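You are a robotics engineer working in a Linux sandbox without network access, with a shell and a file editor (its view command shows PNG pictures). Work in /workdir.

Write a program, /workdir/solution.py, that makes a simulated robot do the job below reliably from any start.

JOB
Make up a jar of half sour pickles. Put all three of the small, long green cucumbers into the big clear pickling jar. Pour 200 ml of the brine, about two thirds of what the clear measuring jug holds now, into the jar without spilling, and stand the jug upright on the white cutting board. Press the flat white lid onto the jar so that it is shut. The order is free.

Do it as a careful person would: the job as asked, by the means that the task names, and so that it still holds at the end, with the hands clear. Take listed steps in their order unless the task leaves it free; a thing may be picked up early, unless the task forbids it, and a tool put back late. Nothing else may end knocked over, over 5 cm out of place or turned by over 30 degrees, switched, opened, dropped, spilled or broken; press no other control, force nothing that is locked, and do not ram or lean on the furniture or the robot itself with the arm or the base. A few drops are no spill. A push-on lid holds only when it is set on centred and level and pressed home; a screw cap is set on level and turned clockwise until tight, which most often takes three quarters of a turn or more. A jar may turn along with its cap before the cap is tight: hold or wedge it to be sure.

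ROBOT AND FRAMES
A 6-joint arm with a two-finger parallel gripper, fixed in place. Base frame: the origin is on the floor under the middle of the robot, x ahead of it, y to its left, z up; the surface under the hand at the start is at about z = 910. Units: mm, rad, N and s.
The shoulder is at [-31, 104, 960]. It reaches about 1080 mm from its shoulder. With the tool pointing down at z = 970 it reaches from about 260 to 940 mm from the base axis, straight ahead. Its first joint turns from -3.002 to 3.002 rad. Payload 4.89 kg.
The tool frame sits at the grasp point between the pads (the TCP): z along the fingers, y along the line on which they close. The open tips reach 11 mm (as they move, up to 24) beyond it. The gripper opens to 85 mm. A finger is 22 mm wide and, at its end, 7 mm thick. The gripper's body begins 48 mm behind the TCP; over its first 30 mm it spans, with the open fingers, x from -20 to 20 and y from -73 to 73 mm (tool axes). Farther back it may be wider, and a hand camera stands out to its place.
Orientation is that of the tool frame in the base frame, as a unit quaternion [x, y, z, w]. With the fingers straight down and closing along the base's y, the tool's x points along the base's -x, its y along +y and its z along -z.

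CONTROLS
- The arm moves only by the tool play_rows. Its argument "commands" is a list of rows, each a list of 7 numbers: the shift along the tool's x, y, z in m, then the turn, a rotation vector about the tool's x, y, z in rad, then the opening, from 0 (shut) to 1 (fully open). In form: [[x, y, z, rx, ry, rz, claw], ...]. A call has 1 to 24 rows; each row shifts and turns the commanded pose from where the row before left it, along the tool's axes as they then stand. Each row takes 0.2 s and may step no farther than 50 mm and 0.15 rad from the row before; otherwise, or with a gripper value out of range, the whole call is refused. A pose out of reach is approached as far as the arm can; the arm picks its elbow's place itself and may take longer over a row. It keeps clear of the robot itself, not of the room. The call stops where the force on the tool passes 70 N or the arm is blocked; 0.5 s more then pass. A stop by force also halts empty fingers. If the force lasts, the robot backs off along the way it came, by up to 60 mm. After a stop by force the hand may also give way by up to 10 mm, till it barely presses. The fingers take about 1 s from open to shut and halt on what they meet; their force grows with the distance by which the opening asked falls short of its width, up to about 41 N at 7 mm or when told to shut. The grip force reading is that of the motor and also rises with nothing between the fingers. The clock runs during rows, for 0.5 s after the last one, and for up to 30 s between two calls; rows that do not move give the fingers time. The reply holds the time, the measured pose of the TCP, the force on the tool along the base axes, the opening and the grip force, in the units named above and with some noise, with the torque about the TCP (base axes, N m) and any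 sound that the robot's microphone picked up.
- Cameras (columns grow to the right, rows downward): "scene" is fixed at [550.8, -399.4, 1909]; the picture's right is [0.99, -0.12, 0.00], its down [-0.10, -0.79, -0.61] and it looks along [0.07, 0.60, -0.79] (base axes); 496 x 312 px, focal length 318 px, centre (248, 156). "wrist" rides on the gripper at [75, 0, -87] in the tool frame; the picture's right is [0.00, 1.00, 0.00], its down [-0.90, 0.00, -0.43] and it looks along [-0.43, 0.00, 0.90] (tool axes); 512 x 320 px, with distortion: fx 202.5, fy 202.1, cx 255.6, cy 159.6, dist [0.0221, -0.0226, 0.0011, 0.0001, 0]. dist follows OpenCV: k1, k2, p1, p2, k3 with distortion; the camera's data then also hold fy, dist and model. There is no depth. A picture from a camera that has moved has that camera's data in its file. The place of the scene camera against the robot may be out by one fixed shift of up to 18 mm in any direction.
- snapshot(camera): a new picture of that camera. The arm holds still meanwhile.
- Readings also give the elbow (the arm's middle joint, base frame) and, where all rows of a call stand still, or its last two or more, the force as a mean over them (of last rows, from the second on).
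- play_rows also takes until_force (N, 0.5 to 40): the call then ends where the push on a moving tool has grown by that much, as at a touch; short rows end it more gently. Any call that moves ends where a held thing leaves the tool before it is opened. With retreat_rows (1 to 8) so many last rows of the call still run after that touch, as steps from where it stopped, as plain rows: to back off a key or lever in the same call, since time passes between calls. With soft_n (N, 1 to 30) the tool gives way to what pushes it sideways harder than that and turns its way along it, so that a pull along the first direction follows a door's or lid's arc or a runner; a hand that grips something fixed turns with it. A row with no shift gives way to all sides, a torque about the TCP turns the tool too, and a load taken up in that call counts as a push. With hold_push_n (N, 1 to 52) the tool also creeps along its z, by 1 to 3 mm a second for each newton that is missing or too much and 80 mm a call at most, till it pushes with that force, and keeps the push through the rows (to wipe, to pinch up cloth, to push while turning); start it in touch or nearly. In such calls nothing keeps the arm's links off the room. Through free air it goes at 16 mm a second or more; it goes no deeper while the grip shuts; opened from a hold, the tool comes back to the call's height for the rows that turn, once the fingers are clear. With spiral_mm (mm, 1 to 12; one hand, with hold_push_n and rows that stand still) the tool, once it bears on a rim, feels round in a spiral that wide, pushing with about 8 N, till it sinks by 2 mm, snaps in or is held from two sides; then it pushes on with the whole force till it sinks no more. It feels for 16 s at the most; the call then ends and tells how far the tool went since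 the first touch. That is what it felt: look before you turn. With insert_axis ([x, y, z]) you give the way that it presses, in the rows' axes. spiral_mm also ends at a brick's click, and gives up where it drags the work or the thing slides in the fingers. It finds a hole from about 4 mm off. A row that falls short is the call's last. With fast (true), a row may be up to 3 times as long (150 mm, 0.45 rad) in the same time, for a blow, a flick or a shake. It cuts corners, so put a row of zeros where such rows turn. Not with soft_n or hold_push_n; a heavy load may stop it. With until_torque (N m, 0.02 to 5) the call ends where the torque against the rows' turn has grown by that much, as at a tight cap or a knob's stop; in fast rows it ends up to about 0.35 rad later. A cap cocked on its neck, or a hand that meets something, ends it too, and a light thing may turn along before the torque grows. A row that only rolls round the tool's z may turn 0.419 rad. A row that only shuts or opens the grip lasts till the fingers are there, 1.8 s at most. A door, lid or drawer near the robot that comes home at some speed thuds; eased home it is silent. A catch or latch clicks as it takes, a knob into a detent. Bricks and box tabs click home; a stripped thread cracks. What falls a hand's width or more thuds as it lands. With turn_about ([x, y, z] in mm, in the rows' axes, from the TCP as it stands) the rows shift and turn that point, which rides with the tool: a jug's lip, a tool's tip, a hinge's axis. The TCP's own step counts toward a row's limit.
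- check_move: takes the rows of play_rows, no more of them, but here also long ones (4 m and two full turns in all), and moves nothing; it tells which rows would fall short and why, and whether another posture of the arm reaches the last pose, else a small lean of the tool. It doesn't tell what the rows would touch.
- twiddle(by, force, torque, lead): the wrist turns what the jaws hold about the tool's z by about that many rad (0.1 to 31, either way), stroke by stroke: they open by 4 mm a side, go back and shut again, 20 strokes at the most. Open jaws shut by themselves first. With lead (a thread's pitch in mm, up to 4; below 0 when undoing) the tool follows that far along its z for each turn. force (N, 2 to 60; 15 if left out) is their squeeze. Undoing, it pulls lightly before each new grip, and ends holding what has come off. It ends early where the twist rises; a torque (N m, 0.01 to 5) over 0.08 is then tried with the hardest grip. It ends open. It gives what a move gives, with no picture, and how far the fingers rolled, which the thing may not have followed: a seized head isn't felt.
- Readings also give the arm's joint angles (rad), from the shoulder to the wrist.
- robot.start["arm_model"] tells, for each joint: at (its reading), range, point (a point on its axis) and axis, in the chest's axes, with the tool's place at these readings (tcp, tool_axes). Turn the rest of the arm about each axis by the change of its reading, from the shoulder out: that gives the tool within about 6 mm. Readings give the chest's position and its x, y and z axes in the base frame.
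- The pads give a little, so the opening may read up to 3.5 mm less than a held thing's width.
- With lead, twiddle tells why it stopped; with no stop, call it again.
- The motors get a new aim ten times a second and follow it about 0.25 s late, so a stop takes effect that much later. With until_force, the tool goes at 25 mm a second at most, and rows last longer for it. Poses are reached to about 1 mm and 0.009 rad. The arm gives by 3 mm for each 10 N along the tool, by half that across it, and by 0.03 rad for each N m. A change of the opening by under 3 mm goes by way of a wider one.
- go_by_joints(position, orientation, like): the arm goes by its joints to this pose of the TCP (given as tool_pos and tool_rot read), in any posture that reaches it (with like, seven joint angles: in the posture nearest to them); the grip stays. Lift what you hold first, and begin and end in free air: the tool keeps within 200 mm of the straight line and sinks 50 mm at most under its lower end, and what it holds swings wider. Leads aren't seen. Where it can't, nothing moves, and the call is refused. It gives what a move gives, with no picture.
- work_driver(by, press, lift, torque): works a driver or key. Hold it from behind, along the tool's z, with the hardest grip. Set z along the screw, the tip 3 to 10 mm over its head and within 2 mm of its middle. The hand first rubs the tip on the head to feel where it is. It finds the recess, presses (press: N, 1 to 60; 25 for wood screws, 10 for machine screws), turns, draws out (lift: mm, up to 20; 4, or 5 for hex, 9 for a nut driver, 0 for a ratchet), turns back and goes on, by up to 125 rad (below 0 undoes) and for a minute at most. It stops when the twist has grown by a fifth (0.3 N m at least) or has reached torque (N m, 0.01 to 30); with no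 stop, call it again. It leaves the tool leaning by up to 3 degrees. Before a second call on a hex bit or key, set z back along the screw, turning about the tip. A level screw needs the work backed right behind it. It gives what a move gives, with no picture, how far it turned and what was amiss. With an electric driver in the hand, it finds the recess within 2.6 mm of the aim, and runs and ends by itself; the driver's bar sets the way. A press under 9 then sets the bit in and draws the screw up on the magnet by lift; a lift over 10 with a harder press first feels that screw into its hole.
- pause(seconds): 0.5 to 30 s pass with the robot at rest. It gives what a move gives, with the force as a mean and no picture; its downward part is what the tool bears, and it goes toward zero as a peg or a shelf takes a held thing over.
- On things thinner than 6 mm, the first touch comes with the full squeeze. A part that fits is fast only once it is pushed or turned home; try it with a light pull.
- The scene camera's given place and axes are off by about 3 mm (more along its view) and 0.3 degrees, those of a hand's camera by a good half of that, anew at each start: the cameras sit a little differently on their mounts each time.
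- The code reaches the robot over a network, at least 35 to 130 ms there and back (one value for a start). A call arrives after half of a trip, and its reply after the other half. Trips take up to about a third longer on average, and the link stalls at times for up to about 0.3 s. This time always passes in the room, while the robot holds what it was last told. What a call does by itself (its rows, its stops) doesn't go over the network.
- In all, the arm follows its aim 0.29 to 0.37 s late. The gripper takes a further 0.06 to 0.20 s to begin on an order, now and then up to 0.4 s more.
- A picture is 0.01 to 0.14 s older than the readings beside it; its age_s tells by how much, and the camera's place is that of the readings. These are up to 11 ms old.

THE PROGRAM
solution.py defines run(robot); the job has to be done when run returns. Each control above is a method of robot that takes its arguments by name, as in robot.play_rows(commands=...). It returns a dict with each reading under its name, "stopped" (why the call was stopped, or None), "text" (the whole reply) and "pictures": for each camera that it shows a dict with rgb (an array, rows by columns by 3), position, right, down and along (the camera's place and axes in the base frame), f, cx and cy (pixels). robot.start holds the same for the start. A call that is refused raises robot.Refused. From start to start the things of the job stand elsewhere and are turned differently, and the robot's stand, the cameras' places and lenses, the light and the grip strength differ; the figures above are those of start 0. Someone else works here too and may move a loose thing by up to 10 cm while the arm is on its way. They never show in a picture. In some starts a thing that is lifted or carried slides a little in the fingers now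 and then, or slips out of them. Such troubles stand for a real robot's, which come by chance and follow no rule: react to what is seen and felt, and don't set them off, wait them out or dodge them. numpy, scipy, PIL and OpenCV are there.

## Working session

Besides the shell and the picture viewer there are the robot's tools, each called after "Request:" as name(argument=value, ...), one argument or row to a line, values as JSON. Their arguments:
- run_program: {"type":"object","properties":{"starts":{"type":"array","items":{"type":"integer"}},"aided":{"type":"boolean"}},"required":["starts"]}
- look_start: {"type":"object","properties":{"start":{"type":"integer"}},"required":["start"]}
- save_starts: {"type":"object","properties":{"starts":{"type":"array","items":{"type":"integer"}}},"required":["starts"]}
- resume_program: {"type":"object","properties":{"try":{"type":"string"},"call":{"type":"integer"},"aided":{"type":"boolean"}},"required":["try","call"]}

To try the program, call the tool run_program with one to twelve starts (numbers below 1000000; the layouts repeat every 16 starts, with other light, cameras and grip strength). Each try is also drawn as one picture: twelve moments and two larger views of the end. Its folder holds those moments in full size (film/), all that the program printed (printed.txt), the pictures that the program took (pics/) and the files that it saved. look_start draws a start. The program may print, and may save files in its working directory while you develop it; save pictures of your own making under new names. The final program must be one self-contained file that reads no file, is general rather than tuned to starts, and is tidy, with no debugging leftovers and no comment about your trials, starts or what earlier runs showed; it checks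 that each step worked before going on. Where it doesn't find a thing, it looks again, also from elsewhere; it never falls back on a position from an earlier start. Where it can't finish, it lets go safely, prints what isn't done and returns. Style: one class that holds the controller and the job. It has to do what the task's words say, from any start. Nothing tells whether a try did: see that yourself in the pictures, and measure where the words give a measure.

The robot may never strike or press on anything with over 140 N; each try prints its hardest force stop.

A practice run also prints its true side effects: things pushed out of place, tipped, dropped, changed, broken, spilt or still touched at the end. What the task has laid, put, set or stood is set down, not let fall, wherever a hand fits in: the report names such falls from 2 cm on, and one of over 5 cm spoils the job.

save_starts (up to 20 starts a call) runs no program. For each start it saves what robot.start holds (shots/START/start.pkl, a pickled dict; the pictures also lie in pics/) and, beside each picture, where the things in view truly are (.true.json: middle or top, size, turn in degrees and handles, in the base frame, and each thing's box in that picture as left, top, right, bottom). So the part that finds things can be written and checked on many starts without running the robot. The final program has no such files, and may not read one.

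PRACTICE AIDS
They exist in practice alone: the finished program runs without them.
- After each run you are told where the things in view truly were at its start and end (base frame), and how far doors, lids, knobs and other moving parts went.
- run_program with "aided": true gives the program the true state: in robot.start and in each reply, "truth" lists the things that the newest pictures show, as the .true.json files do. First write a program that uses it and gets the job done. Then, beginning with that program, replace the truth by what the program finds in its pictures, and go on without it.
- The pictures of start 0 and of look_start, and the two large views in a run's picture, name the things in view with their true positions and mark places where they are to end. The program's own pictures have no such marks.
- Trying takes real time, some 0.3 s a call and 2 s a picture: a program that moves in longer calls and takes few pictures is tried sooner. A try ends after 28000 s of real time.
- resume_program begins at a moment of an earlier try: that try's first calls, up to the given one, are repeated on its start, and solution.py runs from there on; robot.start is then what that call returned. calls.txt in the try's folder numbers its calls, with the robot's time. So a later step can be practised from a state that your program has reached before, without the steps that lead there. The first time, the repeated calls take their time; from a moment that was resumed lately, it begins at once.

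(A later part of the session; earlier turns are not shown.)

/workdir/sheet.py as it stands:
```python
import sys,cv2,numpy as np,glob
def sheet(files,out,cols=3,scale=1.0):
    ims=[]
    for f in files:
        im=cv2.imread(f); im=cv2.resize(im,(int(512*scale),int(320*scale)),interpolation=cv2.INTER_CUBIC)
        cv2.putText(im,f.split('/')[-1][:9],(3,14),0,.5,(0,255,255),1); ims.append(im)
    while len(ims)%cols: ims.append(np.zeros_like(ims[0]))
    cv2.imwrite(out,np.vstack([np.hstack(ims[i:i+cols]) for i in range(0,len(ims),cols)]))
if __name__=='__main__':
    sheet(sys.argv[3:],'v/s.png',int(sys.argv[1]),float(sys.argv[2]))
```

View /workdir/v/a.png

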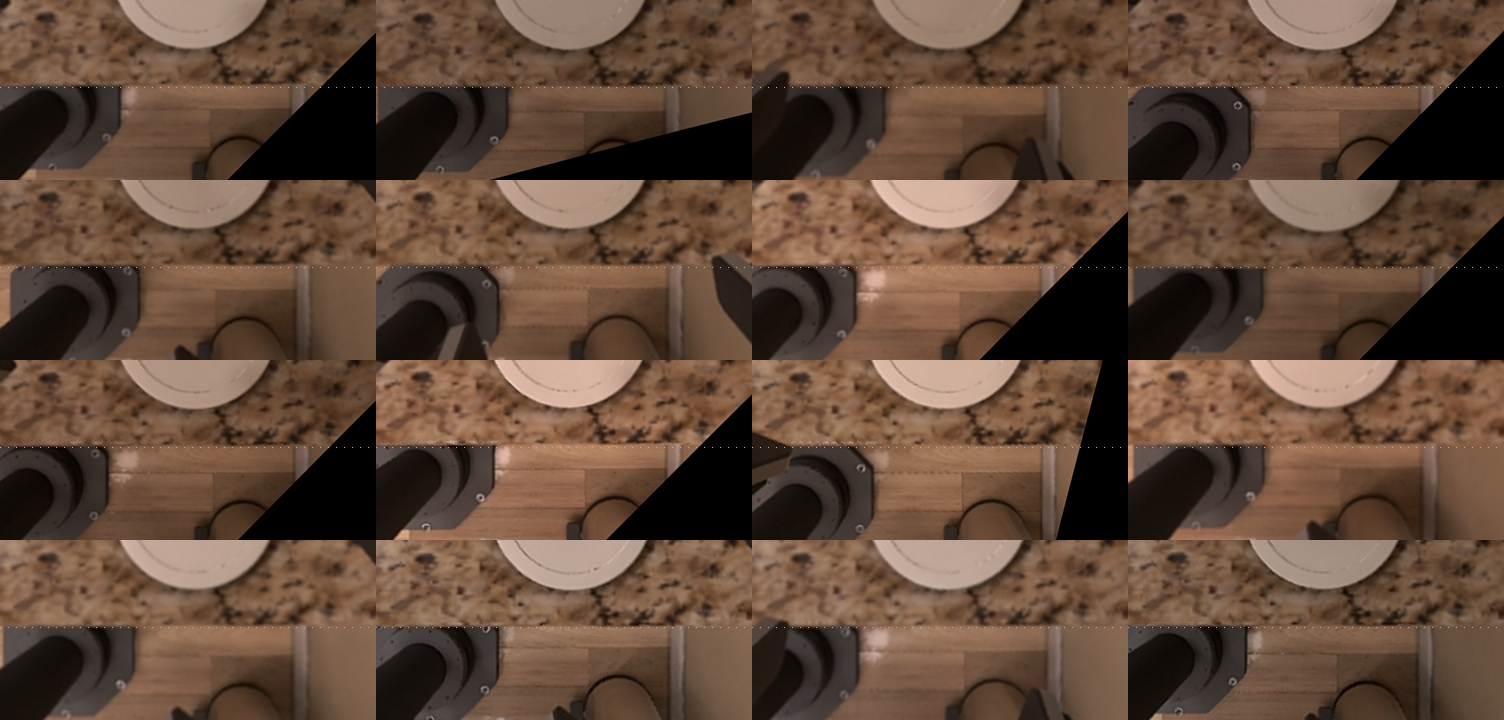

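```bash
cd /workdir && for f in e5.py e6.py e7.py e8.py e9.py; do echo "### $f"; cat $f; done; ls runs | tr '\n' ' '
```

```text
### e5.py
def run(robot):
    s=Dev(robot); s.from_truth()
    sp=heading(s.spout); beta=.45
    tg=np.cross(UP,sp); z=tg*np.cos(beta)-UP*np.sin(beta); R=tool_axes(z,-sp)
    P=s.jug-96*sp+98*UP-10*z
    print(s.room_along([(P-80*z,R),(P,R)],width=30,ignore=('jug',)))
    s.set_width(28); s.travel(P-90*z,R,exact=True); s.snap(); s.move(P-35*z,R,exact=True); s.snap()
    s.move(P,R,stride=5,until_force=8); s.show('at %s'%P.round(1)); s.snap(); print(s.things('jug')[0]['centre'])
    s.set_width(0); s.show('shut'); s.snap()
    Rj=turn(UP,s.spout); lip=s.jug+Rj@[71,0,145]
    Rt=Rj.T@s.rot; pt=Rj.T@(s.pos-lip)
    s.move(P+40*UP,R,stride=8); s.weigh(10); s.show('up'); s.snap(); print(s.things('jug'))
    def pose(L,az,th):
        R=turn(UP,az)@turn([0,1,0],th); return L+R@pt,R@Rt
    def at(az,th):
        a=heading(az)
        return pose(s.jar+UP*(190+np.interp(th,[0,30,55,65,75],[170,115,50,30,22]))-a*np.interp(th,[0,30,55,65],[60,45,25,15]),az,np.radians(th))
    res=[]
    high=at_height(s.pos-40*heading(.5),at(0,0)[0][2]),s.rot
    for az in bearing(sp)+np.arange(-1.5,1.5,.2):
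        res.append((s.room_along([s.pose,high]+[at(az,t) for t in (0,30,55,65,75,85)],ignore=('jar','jug')),az))
    print(np.round(res,1).tolist())
    room,az=max(res,key=lambda r:min(r[0],40)-5*abs(r[1]-bearing(sp)))
    s.follow([high,at(az,0)],stride=20,swing=.06); s.weigh(10); s.show('0')
    s.follow([at(az,30),at(az,55)],stride=10,swing=.04); s.move(*at(az,55),exact=True); s.weigh(10); s.show('55'); s.snap(); print(s.things('jug'))
    for th in np.arange(58,84,2):
        s.move(*at(az,th),swing=.005); w=s.weigh(3); w2=s.weigh(8); s.snap(); t=s.things('jug')[0]
        print(th,'tool tilt %.2f'%np.degrees(np.arccos((s.rot@Rt.T)[2,2])),w,w2,t['tilt'],t['centre'],s.reply['text'].split('\n')[-1][:30])
        if w2<2.5: break
    s.follow([at(az,55),at(az,30),at(az,0)],stride=10,swing=.04); s.weigh(10); s.show('end'); s.snap(); s.snap('scene'); print(s.things(' j'))
### e6.py
def run(robot):
    s=Dev(robot); s.from_truth(); s.lid=np.array([622,-42,910.]); V=s.into; U=s.along
    R=tool_axes(-UP,-U)
    if R[:,0]@V>0: R=tool_axes(-UP,U)
    s.set_width(0)
    s.travel(s.lid-130*V-110*U+60*UP,R,exact=True); s.snap(); s.move(s.pos-50*UP,exact=True); s.move(s.pos+40*V,until_force=3,stride=3); s.show('edge'); edge=(s.pos-s.board)@V+11; print('edge',edge)
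    s.move(s.pos-10*V); s.move(s.pos+60*UP); s.move(s.pos+60*V); s.move(s.pos-60*UP,until_force=3,stride=3); s.show('top'); s.move(s.pos+60*UP)
    s.set_width(70); s.move(s.lid+80*V+60*UP,R,exact=True); s.snap(); s.move(s.lid+80*V+19*UP,R,exact=True); s.show('behind')
    want=s.lid+V*((s.board-s.lid)@V+edge+18)
    s.move(want+62.8*V+19*UP,R,stride=6); s.show('pushed'); s.move(s.pos+10*V); s.move(s.pos+90*UP-50*V); s.snap(); print(want,s.things('lid'))
    s.from_truth()
    d=turn(UP,.5)@V
    for cam in (1,-1):
        R=tool_axes(d,cam*UP); P=s.lid+6*UP-d*(62.5+23-14)
        print(cam,s.joints_for(P,R),s.room_along([(P-50*d,R),(P,R)],width=36,ignore=('lid',)))
    R=tool_axes(d,UP) if s.joints_for(P,tool_axes(d,UP)) is not None else tool_axes(d,-UP)
    s.set_width(36); s.travel(P-60*d,R,exact=True); s.snap(); s.move(P,R,stride=8,exact=True); s.show('at'); s.snap(); s.set_width(0); s.show('shut'); s.snap()
    s.move(P+15*UP,stride=5); s.weigh(10); s.show('up'); s.snap();  print(s.things('lid'))
    s.move(P+40*UP+100*V,stride=15); s.snap(); s.snap('scene'); print(s.things('lid')); s.show()
### e7.py
def run(robot):
    s=Dev(robot); s.from_truth(); V=s.into; U=s.along
    s.dev_pick_lid(24); s.rep('start')
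    lidt=lambda:[(t['centre'],t['tilt']) for t in s.things('lid')+s.things('pickling jar')]
    s.move(s.pos+12*UP+5*V,stride=8); s.move(s.pos+100*UP+50*V,stride=15); s.rep('up')
    s.move(at_height(s.pos+60*V-60*U,1200),stride=25); s.show()
    for k in range(3):
        s.move(s.pos+20*V,turn(UP,-.45)@s.rot,swing=.08); s.show('yaw'); s.rep('')
    t=s.things('lid')[0]; c=s.rot.T@(t['centre']-s.pos); up=np.sign(s.rot[2,1]); tl=np.arcsin(-c[1]*up/55)
    top=s.jar+190*UP; az=bearing(s.rot[:,2])
    def pose(az,g,dx,dz):
        d=heading(az); g=g-tl; z=d*np.cos(g)-UP*np.sin(g); R=tool_axes(z,up*UP)
        far=c+np.array([0,up*(3.5*np.cos(tl)-57.5*np.sin(tl)),57.5*np.cos(tl)+3.5*np.sin(tl)])
        return top+d*(57.5+dx)+dz*UP-R@far,R
    s.move(*pose(az,.22,-80,120),exact=True,swing=.08); s.show('view'); s.snap(); print(lidt())
    s.move(*pose(az,.22,6,25),exact=True); s.snap(); print(lidt())
    s.move(*pose(az,.22,6,-6),until_force=2,stride=2); s.show('down'); s.snap(); print(lidt(), pose(az,.22,6,0)[0])
    s.move(s.pos+1.5*UP); s.move(s.pos-12*heading(az),until_force=2,stride=1); s.show('back'); s.snap(); print(lidt())
    s.set_width(18); s.show('open'); s.snap(); print(lidt())
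    s.move(s.pos-40*heading(az),stride=3); s.show('out'); s.snap(); print(lidt())
    s.move(s.pos-40*heading(az)); s.set_width(0); s.snap()
    s.move(s.pos+130*UP); s.move(top+24*UP-23*s.rot[:,2]+90*UP); s.snap(); print(lidt())
### e8.py
def run(robot):
    s=Dev(robot); s.from_truth(); V=s.into
    s.dev_pick_lid(14); s.rep('start')
    for k in range(3): s.move(s.pos+36*UP,stride=10); s.rep('up')
    for k in range(2): s.move(s.pos+70*V-40*s.along,stride=20); s.rep('in')
    s.weigh(10); s.rep('wait')
    for k in range(2): s.move(s.pos+50*UP,turn(np.cross(UP,s.rot[:,2]),.4)@s.rot,swing=.1); s.rep('pitch')
    for k in range(2): s.move(s.pos+100*UP*(-1)**k); s.rep('fast')
### e9.py
def run(robot):
    s=Dev(robot); s.claw=0
    lidt=lambda:[(t['centre'],t['tilt']) for t in s.things('lid')+s.things('pickling jar')]
    for f in (15,22,30,40,50):
        s.note(robot.play_rows(commands=[[0,0,0,0,0,0,0]]*10,hold_push_n=f,insert_axis=[float(v) for v in -s.rot[2]])); s.show('press %d'%f); s.snap(); print(lidt())
    s.move(s.pos+60*UP); s.snap(); print(lidt())
002_start0 003_start0 004_start3 005_start9 006_start9 007_start9 008_start9 009_start9 010_start9 011_start9 012_start9 013_start9 014_start9 015_start9 016_start0 016_start25 016_start3 016_start9 017_start0 018_start0 019_start0 020_start16 020_start17 020_start18 020_start19 020_start20 020_start21 020_start22 020_start23 021_start24 021_start25 021_start26 021_start27 021_start28 021_start29 021_start30 021_start31 
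```

```bash
cd /workdir && for f in e2.py e3.py; do echo "### $f"; cat $f; done; cut -c1-220 runs/004_*/printed.txt | head -40
```

```text
### e2.py
def run(robot):
    s=X(robot)
    b=np.array(s.thing('board')[0]['top']); jar=np.array(s.thing('jar')[0]['centre']); jug=np.array(s.thing('jug')[0]['centre'])
    lid=b+560*U-335*V; lid[2]=915
    def view(t,az,el,dist):
        a=hd(az)*np.cos(np.radians(el))-Z*np.sin(np.radians(el))
        P,R=s.look(t,a,dist,hd(az)*np.sin(np.radians(el))+Z*np.cos(np.radians(el)))
        print('  want',P.round(1),ik(P,R))
        s.go(P,R); s.show(f'{az} {el}');  s.snap()
    s.joints(np.array([550,0,1250.]),frame(-Z,V)); s.show()
    view(jug+20*Z,90,60,260)
    view(jug+20*Z,90,35,220)
    view(jug+10*Z,90,22,210)
    view(jug+10*Z,120,25,210)
    view(jug+10*Z,120,45,230)
    view(jug+10*Z,70,45,230)
    view(jug+40*Z,70,75,230)
    s.go(s.p+100*Z-100*V)
    view(jar+70*Z,90,70,250)
    view(jar+60*Z,90,40,230)
    view(jar+50*Z,90,20,230)
    s.go(s.p+100*Z)
    view(lid,70,60,300)
    view(lid,70,30,230)
    view(lid,70,12,230)
### e3.py
def run(robot):
    s=Dev(robot); s.from_truth()
    for k,t in enumerate(s.things('cucumber')):
        c=np.array(t['centre']); ax=heading(np.radians(t['yaw']))
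        best=None
        for sg,cam,tilt in itertools.product((1,-1),(1,-1),(0,.3,.6) if k else (0,)):
            a=ax*sg; z=-UP*np.cos(tilt)+a*np.sin(tilt); R=tool_axes(z,cam*np.cross(UP,a))
            P=c-z*14
            room=s.room_along([(P+120*UP,R),(P,R)],width=55,fingers=False)
            if room>3 and (best is None or tilt>best[0]): best=tilt,P,R,a
        tilt,P,R,a=best
        s.set_width(55); s.travel(P+120*UP,R); s.show('above'); s.snap()
        s.move(P+30*UP,R,exact=True); s.move(P,R,stride=10); s.show('at %s'%P.round(1)); s.set_width(0); s.show('shut'); s.snap()
        s.move(P+120*UP); s.weigh(3); s.show('lifted'); s.snap()
        ca=R.T@a
        opts=[]
        for az in np.arange(0,6.28,.2):
            for t2 in ((0,) if k==0 else (0,.2,.4)):
                z=-UP*np.cos(t2)+heading(az)*np.sin(t2)
                for cam in (1,-1):
                    R2=tool_axes(z,cam*heading(az+np.pi/2)); P2=s.jar+UP*190-z*14
                    room=s.room_along([(P2+70*UP,R2),(P2-20*UP,R2)],ignore=('jar',))
                    if room>5: opts.append((abs((R2@ca)[2])+room/1000,P2,R2))
        sc,P2,R2=max(opts,key=lambda o:o[0]); print('vert',sc)
        s.travel(P2+70*UP,R2,exact=True); s.snap()
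        s.move(P2-60*UP,R2,until_force=3,stride=10); s.show('in'); s.snap()
        s.move(s.pos+8*UP); s.set_width(s.width+8); s.show('open'); s.weigh(1); s.show(); s.move(P2+70*UP); s.snap()
 t 3.0 p [550.6, -0.3, 1250.0] F [0.1, 0.6, 0.0] T [0.0, 0.0, 0.03] w 85.4 0.1 q [-0.278, -0.01, 0.0, 1.304, 1.292, 1.569, 2.08] stop None
  want [ 767.7  105.7 1116.1] [-0.30053413  0.27750975  1.74609853  2.61889094  0.75420621  2.3195255 ]
90 60 t 5.1 p [767.4, 105.7, 1116.5] F [0.6, 0.6, -0.4] T [-0.01, 0.03, -0.01] w 85.4 0.0 q [-0.298, 0.274, 0.0, 1.745, 2.618, 0.764, 2.318] stop None
  want [ 763.5  101.5 1039.8] [-0.37667058  0.63014378  1.87634805  3.67736385  0.43954472  2.7762419 ]
90 35 t 6.7 p [762.6, 102.5, 1039.7] F [0.3, 0.2, 0.5] T [-0.01, 0.01, 0.01] w 85.4 0.0 q [-0.375, 0.632, 0.0, 1.878, 3.688, 0.438, 2.791] stop None
  want [ 765.9  103.9 1001.1] [-0.37561414  0.90431635  1.6921089   4.3179737   0.41396843 -3.00340553]
90 22 t 7.9 p [765.7, 102.6, 1010.5] F [-0.5, 0.2, 1.0] T [0.03, 0.01, -0.03] w 85.4 0.2 q [-0.379, 0.815, 0.0, 1.773, 4.082, 0.403, 3.053] stop None
  want [ 812.4   77.8 1006.5] [-0.4131476   0.88293897  1.01367001  0.27222591  0.15156246 -0.0529736 ]
STOP stopped in row 4: the arm was blocked (forearm on something outside); the commanded pose is now the measured one
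120 25 t 9.5 p [788.4, 84.0, 1009.2] F [2.2, 3.1, -0.4] T [-0.04, 0.03, 0.03] w 85.4 0.1 q [-0.419, 0.925, 0.0, 1.529, 3.896, 0.129, 3.012] stop stopped in row 4: the arm was blocked (forearm on something outside); the c
  want [ 811.6   74.9 1054.9] [-0.39757854  0.58891891  1.35239814  1.5768812   0.36603507  1.18294972]
120 45 t 11.5 p [811.9, 76.3, 1053.6] F [0.2, 0.3, -0.8] T [0.01, 0.01, -0.01] w 85.4 0.0 q [-0.396, 0.59, 0.0, 1.356, 1.585, 0.363, 1.185] stop None
  want [ 743.2  132.3 1054.9] [-0.20909534  0.41457531  2.04604007  3.61339902  0.96804864  2.89490602]
70 45 t 13.8 p [742.6, 131.9, 1055.4] F [-0.4, -0.1, 0.1] T [-0.01, 0.0, 0.01] w 85.4 0.0 q [-0.209, 0.41, 0.0, 2.047, 3.606, 0.969, 2.89] stop None
  want [ 784.5  151.6 1129.3] [-0.08447451  0.28018335  1.58678938  2.50396924  1.24199338  2.7300784 ]
70 75 t 15.4 p [784.5, 151.0, 1129.0] F [0.1, 0.1, -0.9] T [-0.01, -0.02, 0.04] w 85.4 0.0 q [-0.084, 0.281, 0.0, 1.588, 2.508, 1.244, 2.726] stop None
  want [ 702.2  336.2 1195.4] [0.15005633 0.19922967 1.5632055  2.44805162 1.1340271  2.6643299 ]
90 70 t 18.9 p [701.0, 335.8, 1195.1] F [-0.2, 0.4, 0.2] T [0.0, -0.02, 0.03] w 85.4 0.1 q [0.15, 0.195, 0.0, 1.569, 2.454, 1.134, 2.669] stop None
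  want [ 677.7  311.7 1118.4] [0.02631519 0.34284178 2.00642879 3.57679272 0.8416631  2.90782135]
90 40 t 20.5 p [676.7, 311.0, 1118.2] F [-0.9, 0.0, -0.5] T [-0.01, -0.02, -0.02] w 85.4 0.2 q [0.024, 0.339, 0.0, 2.009, 3.567, 0.84, 2.902] stop None
  want [ 669.5  303.5 1067.3] [-2.16752245e-03  6.79324617e-01  1.97026421e+00  4.35511826e+00
  7.87782675e-01 -3.04625995e+00]
90 20 t 21.9 p [671.3, 305.4, 1084.3] F [0.2, -1.0, -0.1] T [0.0, -0.01, 0.02] w 85.4 0.0 q [0.0, 0.541, 0.0, 2.019, 4.061, 0.782, 3.061] stop None
  want [ 585.6  -19.9 1063.7] [-0.67466074 -0.15282072  2.36101567  2.78091152  0.74038721  2.28876363]
70 60 t 25.7 p [583.7, -20.6, 1060.6] F [0.4, 0.4, -0.7] T [0.01, 0.07, 0.0] w 85.4 0.0 q [-0.682, -0.152, 0.0, 2.372, 2.793, 0.733, 2.285] stop None
  want [587.8 -18.9 948.4] [-0.78847869  0.78148018  2.4073383   4.52977732  0.35457434  2.92559795]
70 30 t 27.6 p [589.9, -19.3, 947.4] F [1.2, 0.1, -0.1] T [-0.02, -0.01, 0.01] w 85.4 0.1 q [-0.782, 0.782, 0.0, 2.405, 4.524, 0.367, 2.927] stop None
  want [583.7 -20.8 910.1] [-0.78420649  1.07121948  2.09889563 -0.93310562  0.41905967 -2.57418834]
70 12 t 28.6 p [588.4, -19.9, 940.2] F [-0.4, -0.1, 0.0] T [0.02, 0.0, -0.03] w 85.4 0.2 q [-0.792, 0.855, 0.0, 2.349, 4.688, 0.34, 3.051] stop None
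```

```bash
cd /workdir && cat e4.py; for r in 006 007; do echo "## $r"; sed 's/ q \[[^]]*\]//; s/ T \[[^]]*\]//' runs/${r}_*/printed.txt | cut -c1-200 | head -36; done; echo; sed 's/ q \[[^]]*\]//' runs/008_*/printed.txt | cut -c1-220 | head -30
```

```text
def run(robot):
    s=Dev(robot); s.from_truth()
    t=s.things('cucumber')[1]
    c=np.array(t['centre']); a=heading(np.radians(t['yaw']))
    R=tool_axes(-UP,np.cross(UP,a)); P=c+14*UP
    if s.joints_for(P,R) is None: R=tool_axes(-UP,-np.cross(UP,a))
    s.set_width(55); s.travel(P+60*UP,R,exact=True); s.move(P,R,stride=10)
    for w in (36,32.5,29,25.5,24.5,23.5,25,26):
        s.set_width(w); s.show('w %s'%w)
    s.set_width(50); s.move(P+100*UP)
    sp=heading(s.spout); best=None
    for side,cam,beta in itertools.product((1,-1),(1,-1),(.45,)):
        tg=np.cross(UP,sp)*side; z=tg*np.cos(beta)-UP*np.sin(beta); R=tool_axes(z,cam*sp)
        P=s.jug-95*sp+104*UP-9*z
        if R[2,0]<0: continue
        room=s.room_along([(P-80*z,R),(P,R)],width=30,ignore=('jug',)); print(side,cam,room)
        if best is None or room>best[0]: best=room,P,R,z
    _,P,R,z=best
    s.set_width(30); s.travel(P-90*z,R,exact=True); s.snap(); s.move(P-35*z,R,exact=True); s.snap()
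    s.move(P,R,stride=5,until_force=3); s.show('at %s'%P.round(1)); s.snap(); print(s.things('jug'))
    s.set_width(0); s.show('shut'); s.snap(); print(s.things('jug'))
    s.move(P+40*UP,R,stride=8); s.weigh(10); s.show('up'); s.snap(); print(s.things('jug'))
    s.weigh(20); s.show('up'); s.snap(); print(s.things('jug'))
## 006
## 007
```

```bash
cd /workdir && for r in 009 010 011; do echo "## $r"; sed 's/ q \[[^]]*\]//' runs/${r}_*/printed.txt | cut -c1-230 | head -24; done; for r in 017 018; do echo "## $r"; sed 's/ q \[[^]]*\]//' runs/${r}_*/printed.txt | cut -c1-200 | head -30; done
```

```text
## 009
w 36 t 12.8 p [356.7, 655.3, 945.9] F [-0.5, -0.2, 0.5] T [0.01, 0.0, 0.05] w 36.4 0.1 ['mean force: [0.1, 0.01, 0.0]']
w 32.5 t 14.4 p [356.7, 655.3, 945.9] F [0.5, 0.2, -0.6] T [-0.02, 0.01, 0.01] w 32.3 0.1 ['mean force: [0.19, 0.17, 0.01]']
w 29 t 16.0 p [356.7, 655.3, 945.9] F [0.5, -0.5, -0.1] T [0.01, 0.01, -0.01] w 29.3 0.1 ['mean force: [-0.13, 0.05, -0.05]']
w 25.5 t 17.6 p [356.7, 655.3, 946.0] F [0.1, -0.2, -0.8] T [0.02, 0.0, 0.01] w 27.7 6.2 ['mean force: [-0.07, -0.28, 0.17]']
w 24.5 t 18.7 p [356.7, 655.3, 946.0] F [0.5, -1.0, 0.3] T [0.0, -0.02, -0.02] w 27.2 9.2 ['mean force: [0.0, 0.09, 0.22]']
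w 23.5 t 20.3 p [356.7, 655.3, 946.0] F [-0.9, 0.2, 0.5] T [0.02, -0.02, 0.0] w 27.2 13.2 ['mean force: [0.02, -0.07, -0.14]']
w 25 t 21.9 p [356.7, 655.3, 946.0] F [-0.2, -0.2, -0.4] T [0.0, 0.01, 0.01] w 27.2 8.9 ['mean force: [0.25, -0.09, 0.07]']
w 26 t 23.4 p [356.7, 655.3, 946.0] F [0.8, -0.5, -0.6] T [0.01, -0.02, -0.03] w 27.7 5.0 ['mean force: [0.09, 0.11, -0.08]']
1 1 57.848863642695505
-1 -1 -inf
at [ 852.9  155.7 1017.9] t 45.0 p [852.6, 154.8, 1019.6] F [-0.7, 0.7, -1.1] T [0.02, 0.0, -0.02] w 30.3 0.0 ["stopped in row 7: the force on the tool changed by as much as was asked; the commanded pose now lies on the row's line
[{'name': 'measuring jug', 'centre': [910.0, 94.0, 982.0], 'size': [173.0, 120.0, 145.0], 'yaw': 123.0, 'tilt': 0, 'foot_top_z': [910.0, 1055.0], 'handles': [[866.0, 162.0, 990.0]]}]
shut t 46.7 p [852.7, 154.3, 1020.1] F [0.4, -2.0, 2.4] T [-0.48, -0.37, -0.04] w 9.9 36.2 ['mean force: [0.47, -0.66, 0.97]']
[{'name': 'measuring jug', 'centre': [909.0, 95.0, 983.0], 'size': [173.0, 120.0, 145.0], 'yaw': 123.0, 'tilt': 0, 'foot_top_z': [910.0, 1055.0], 'handles': [[866.0, 163.0, 990.0]]}]
up t 59.2 p [853.0, 155.7, 1057.3] F [-0.6, 0.0, -3.9] T [0.31, 0.3, 0.02] w 9.9 35.5 ['mean force: [0.02, -0.05, -4.52]']
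[{'name': 'measuring jug', 'centre': [908.0, 98.0, 1015.0], 'size': [173.0, 120.0, 145.0], 'yaw': 123.0, 'tilt': 3, 'foot_top_z': [937.0, 1093.0], 'handles': [[865.0, 165.0, 1027.0]]}]
up t 80.0 p [853.0, 155.7, 1057.3] F [-0.4, 0.6, -4.5] T [0.3, 0.28, -0.04] w 9.9 36.0 ['mean force: [-0.06, -0.03, -4.56]']
[{'name': 'measuring jug', 'centre': [908.0, 98.0, 1015.0], 'size': [173.0, 120.0, 145.0], 'yaw': 123.0, 'tilt': 3, 'foot_top_z': [937.0, 1093.0], 'handles': [[865.0, 165.0, 1027.0]]}]
## 010
Traceback (most recent call last):
  File "solution.py", line 329, in run
    s=Dev(robot); s.claw=0; s.snap('scene'); s.snap(); s.from_truth(); s.jug=None
                                                       ~~~~~~~~~~~~^^
  File "solution.py", line 323, in from_truth
    self.board=np.array(t['top']); self.along=heading(np.radians(t['yaw'])); self.into=np.cross(UP,self.along)
                        ~^^^^^^^
KeyError: 'top'
## 011
[[-inf, -2.49], [-inf, -2.39], [-20.06, -2.29], [-14.66, -2.19], [-6.1, -2.09], [13.32, -1.99], [19.4, -1.89], [30.18, -1.79], [44.67, -1.69], [56.79, -1.59], [63.77, -1.49], [70.47, -1.39], [77.84, -1.29], [-inf, -1.19], [-inf, -
0 t 102.9 p [616.5, 414.0, 1228.5] F [0.0, -0.9, -4.5] T [0.37, 0.24, 0.01] w 9.9 35.9 ['mean force: [-0.06, 0.02, -4.45]']
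55 t 118.6 p [617.2, 408.2, 1233.7] F [-0.2, -0.9, -5.2] T [0.35, 0.24, 0.0] w 9.9 35.8 ['mean force: [0.0, 0.05, -4.47]']
[{'name': 'measuring jug', 'centre': [666.0, 341.0, 1198.0], 'size': [173.0, 120.0, 145.0], 'yaw': 116.0, 'tilt': 1, 'foot_top_z': [1124.0, 1273.0], 'handles': [[631.0, 413.0, 1204.0]]}]
58 tool tilt 19.52 0.26 0.19 20 [647.0, 322.0, 1188.0] chest axes: [[1.0, 0.0, 0.0], 
end t 193.9 p [570.2, 387.2, 1196.3] F [-0.3, 0.1, -3.7] T [0.28, 0.38, 0.03] w 9.9 35.7 ['mean force: [-0.05, 0.01, -4.52]']
[{'name': 'pickling jar', 'centre': [633.0, 293.0, 1005.0], 'size': [125.0, 125.0, 190.0], 'yaw': 6.0, 'tilt': 0, 'foot_top_z': [910.0, 1100.0]}, {'name': 'measuring jug', 'centre': [641.0, 332.0, 1196.0], 'size': [173.0, 120.0, 1
## 017
start 31.2 11.7 40.7 0 [ 0.6 -0.7 62. ] 
up 34.5 11.7 40.9 1 [ 0.6 -1.3 61.2] 
 t 36.8 p [577.8, -30.0, 1201.8] F [0.1, 0.3, 0.0] T [-0.01, 0.01, -0.03] w 11.7 41.1 []
yaw t 38.7 p [591.8, -16.4, 1199.7] F [0.5, 0.7, 0.0] T [-0.03, 0.0, -0.08] w 11.7 40.9 []
 38.7 11.7 40.9 1 [ 0.2 -0.9 60.8] 
yaw t 40.6 p [604.6, -2.3, 1200.7] F [-0.4, 0.7, -0.6] T [0.02, 0.07, -0.04] w 11.7 40.8 []
 40.6 11.7 40.8 1 [ 0.2 -1.  61.1] 
yaw t 42.5 p [619.5, 11.5, 1200.3] F [-0.2, 0.1, -0.8] T [0.02, 0.06, 0.01] w 11.7 40.7 []
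 42.5 11.7 40.7 1 [ 0.7 -1.6 60.8] 
view t 47.0 p [655.8, 343.6, 1241.9] F [0.0, -0.3, -0.3] T [0.0, 0.04, 0.02] w 11.7 40.9 []
[([714.0, 331.0, 1229.0], 12), ([791.0, 315.0, 1005.0], 0)]
[([798.0, 313.0, 1134.0], 13), ([791.0, 315.0, 1005.0], 0)]
down t 54.1 p [739.5, 324.8, 1120.1] F [0.4, -0.5, 1.0] T [-0.02, -0.12, 0.03] w 11.7 40.3 ["stopped in row 16: the force on the tool changed by as much as was asked; the commanded pose now lies on th
[([798.0, 312.0, 1107.0], 12), ([791.0, 315.0, 1005.0], 0)] [ 739.3449087   325.74970628 1122.24011292]
back t 57.5 p [732.1, 326.3, 1122.3] F [0.3, -0.3, 1.6] T [-0.01, -0.22, 0.02] w 11.7 40.7 ["stopped in row 10: the force on the tool changed by as much as was asked; the commanded pose now lies on th
[([791.0, 313.0, 1109.0], 12), ([791.0, 315.0, 1005.0], 0)]
open t 59.2 p [731.9, 326.4, 1121.9] F [-0.6, -0.2, 2.8] T [-0.05, -0.03, -0.02] w 18.6 0.1 ['mean force: [0.16, 0.11, 2.49]']
[([791.0, 314.0, 1108.0], 12), ([791.0, 315.0, 1005.0], 0)]
out t 62.7 p [693.7, 333.9, 1121.2] F [0.4, -0.3, -0.8] T [0.02, 0.0, -0.01] w 18.6 0.0 []
[([791.0, 315.0, 1099.0], 0), ([791.0, 315.0, 1005.0], 0)]
[([791.0, 315.0, 1099.0], 0), ([791.0, 315.0, 1005.0], 0)]
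## 018
 t 79.6 p [781.9, 312.1, 1186.5] F [-0.3, 0.2, 0.5] T [0.01, -0.01, 0.01] w 0.0 31.0 []
touch t 84.5 p [782.9, 311.1, 1130.9] F [-0.8, -0.3, 1.9] T [0.0, -0.03, -0.01] w 0.0 31.1 ["stopped in row 21: the force on the tool changed by as much as was asked; the commanded pose now lies on th
[([791.0, 315.0, 1099.0], 0, [1093.0, 1105.0]), ([791.0, 315.0, 1005.0], 0, [910.0, 1100.0])]
press t 86.4 p [782.6, 311.0, 1130.8] F [0.0, 0.2, 2.6] T [-0.02, 0.01, 0.03] w 0.0 30.4 ["stopped in row 6: the force on the tool changed by as much as was asked; the commanded pose now lies on the r
[([791.0, 315.0, 1099.0], 0, [1093.0, 1105.0]), ([791.0, 315.0, 1005.0], 0, [910.0, 1100.0])]
press t 88.4 p [782.2, 310.7, 1130.8] F [-0.1, -0.7, 1.6] T [0.01, -0.02, 0.02] w 0.0 30.9 ["stopped in row 7: the force on the tool changed by as much as was asked; the commanded pose now lies on the
[([791.0, 315.0, 1099.0], 0, [1093.0, 1105.0]), ([791.0, 315.0, 1005.0], 0, [910.0, 1100.0])]
press t 90.7 p [782.3, 310.5, 1130.8] F [0.2, -0.2, 2.1] T [0.01, -0.06, 0.0] w 0.0 31.0 ["stopped in row 8: the force on the tool changed by as much as was asked; the commanded pose now lies on the r
[([791.0, 315.0, 1099.0], 0, [1093.0, 1105.0]), ([791.0, 315.0, 1005.0], 0, [910.0, 1100.0])]
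press t 92.7 p [782.3, 310.3, 1130.8] F [0.3, 0.9, 2.2] T [-0.02, -0.02, 0.03] w 0.0 31.0 ["stopped in row 7: the force on the tool changed by as much as was asked; the commanded pose now lies on the 
[([791.0, 315.0, 1099.0], 0, [1093.0, 1105.0]), ([791.0, 315.0, 1005.0], 0, [910.0, 1100.0])]
press t 94.6 p [783.1, 310.6, 1130.8] F [0.2, 0.4, 1.9] T [0.0, 0.04, 0.0] w 0.0 31.1 ["stopped in row 7: the force on the tool changed by as much as was asked; the commanded pose now lies on the row'
[([791.0, 315.0, 1099.0], 0, [1093.0, 1105.0]), ([791.0, 315.0, 1005.0], 0, [910.0, 1100.0])]
press t 96.5 p [782.8, 310.6, 1130.7] F [-0.6, -0.2, 1.3] T [0.01, 0.02, 0.0] w 0.0 30.8 ["stopped in row 6: the force on the tool changed by as much as was asked; the commanded pose now lies on the r
[([791.0, 315.0, 1099.0], 0, [1093.0, 1105.0]), ([791.0, 315.0, 1005.0], 0, [910.0, 1100.0])]
[([791.0, 315.0, 1099.0], 0, [1093.0, 1105.0]), ([791.0, 315.0, 1005.0], 0, [910.0, 1100.0])]
```

```bash
cd /workdir && ls runs/017_start0/pics/*wrist.png | tr '\n' ' '; cat runs/016_start*/printed.txt | cut -c1-80 | head -50; python3 sheet.py 3 1 $(ls runs/017_start0/pics/*wrist.png | sed -n '4p;5p;8p;9p;10p;11p;12p;14p;16p')
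```

```text
runs/017_start0/pics/000_wrist.png runs/017_start0/pics/004_wrist.png runs/017_start0/pics/016_wrist.png runs/017_start0/pics/028_wrist.png runs/017_start0/pics/032_wrist.png runs/017_start0/pics/035_wrist.png runs/017_start0/pics/038_wrist.png runs/017_start0/pics/040_wrist.png runs/017_start0/pics/045_wrist.png runs/017_start0/pics/049_wrist.png runs/017_start0/pics/052_wrist.png runs/017_start0/pics/055_wrist.png runs/017_start0/pics/058_wrist.png runs/017_start0/pics/060_wrist.png runs/017_start0/pics/064_wrist.png runs/017_start0/pics/067_wrist.png start 32.2 12.0 41.1 0 [ 0.1 -0.6 71.6] 
up 33.7 11.8 40.5 1 [ 0.3 -1.2 71.5] 
up 35.2 11.8 40.9 1 [ 0.4 -1.2 71.5] 
up 36.7 11.8 40.9 1 [ 0.4 -1.5 71.6] 
in 38.4 11.8 40.9 1 [ 0.9 -1.2 71.4] 
in 40.1 11.8 41.2 1 [ 0.6 -1.6 71.4] 
wait 50.7 11.8 40.7 2 [ 0.2 -1.6 70.8] 
pitch 52.2 12.1 40.6 24 [ 0.2 -1.2 70.7] 
pitch 53.8 12.1 40.8 47 [ 0.2 -1.3 71.2] 
fast 55.1 12.1 41.1 47 [ 0.3 -1.8 71.3] 
fast 56.4 12.1 40.9 47 [ 0.1 -2.1 70.7] 
start 30.1 11.8 29.5 0 [-0.3  0.  71.8] 
up 31.6 11.8 28.8 0 [-0.1 -0.5 71.9] 
up 33.2 11.8 28.8 0 [-0.7 -0.1 71.7] 
up 34.7 11.8 28.6 0 [-0.4  0.  71.9] 
in 36.4 11.8 28.9 0 [-1.2 -0.1 72. ] 
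in 38.2 11.8 28.8 1 [-0.7 -0.4 72. ] 
wait 48.8 11.7 28.8 1 [-0.6 -0.5 72.3] 
pitch 50.4 11.9 28.4 24 [-0.5 -1.  71.9] 
pitch 51.9 11.9 28.2 47 [-0.5 -1.1 72. ] 
fast 53.2 11.9 28.5 47 [ 0.  -0.7 72.1] 
fast 54.6 11.9 28.9 47 [-0.1 -1.4 72.2] 
start 31.0 12.1 27.9 0 [ 0.8  0.1 71.2] 
up 32.6 12.5 16.1 17 [  1.4 -17.2  70.2] 
up 34.1 12.5 27.0 17 [  1.4 -17.3  70.3] 
up 35.7 12.5 28.1 17 [  1.2 -16.9  70.5] 
in 37.5 12.5 27.5 17 [  0.9 -17.2  70.1] 
in 39.3 12.5 27.9 17 [  0.8 -16.9  70.6] 
wait 49.9 12.5 27.5 17 [  1.7 -16.9  70.2] 
pitch 51.7 12.5 27.4 40 [  1.1 -17.5  70.7] 
pitch 53.2 12.5 27.6 63 [  1.8 -16.5  70. ] 
fast 54.6 12.5 27.4 63 [  0.6 -17.4  70.3] 
fast 56.0 12.5 27.1 63 [  1.5 -17.3  69.6] 
start 32.4 12.1 35.8 0 [ 0.4 -0.2 70.6] 
up 34.0 12.1 35.7 0 [ 0.4 -0.  71.4] 
up 35.7 12.1 35.6 0 [ 0.2 -0.  70.6] 
up 37.4 12.1 36.6 0 [ 0.8  0.2 71. ] 
in 39.3 12.1 35.8 0 [ 0.9 -0.7 70.9] 
in 41.1 12.1 35.4 0 [ 0.4 -0.6 71.1] 
wait 51.9 12.1 35.8 1 [ 0.6 -0.7 71.4] 
pitch 53.8 12.1 36.5 23 [ 0.  -0.6 70.3] 
pitch 55.4 12.1 35.2 46 [ 0.7 -0.2 70.9] 
fast 56.9 12.1 35.4 46 [ 1.  -0.6 69.8] 
fast 58.4 12.1 35.9 47 [ 0.2 -1.4 70.3] 
```

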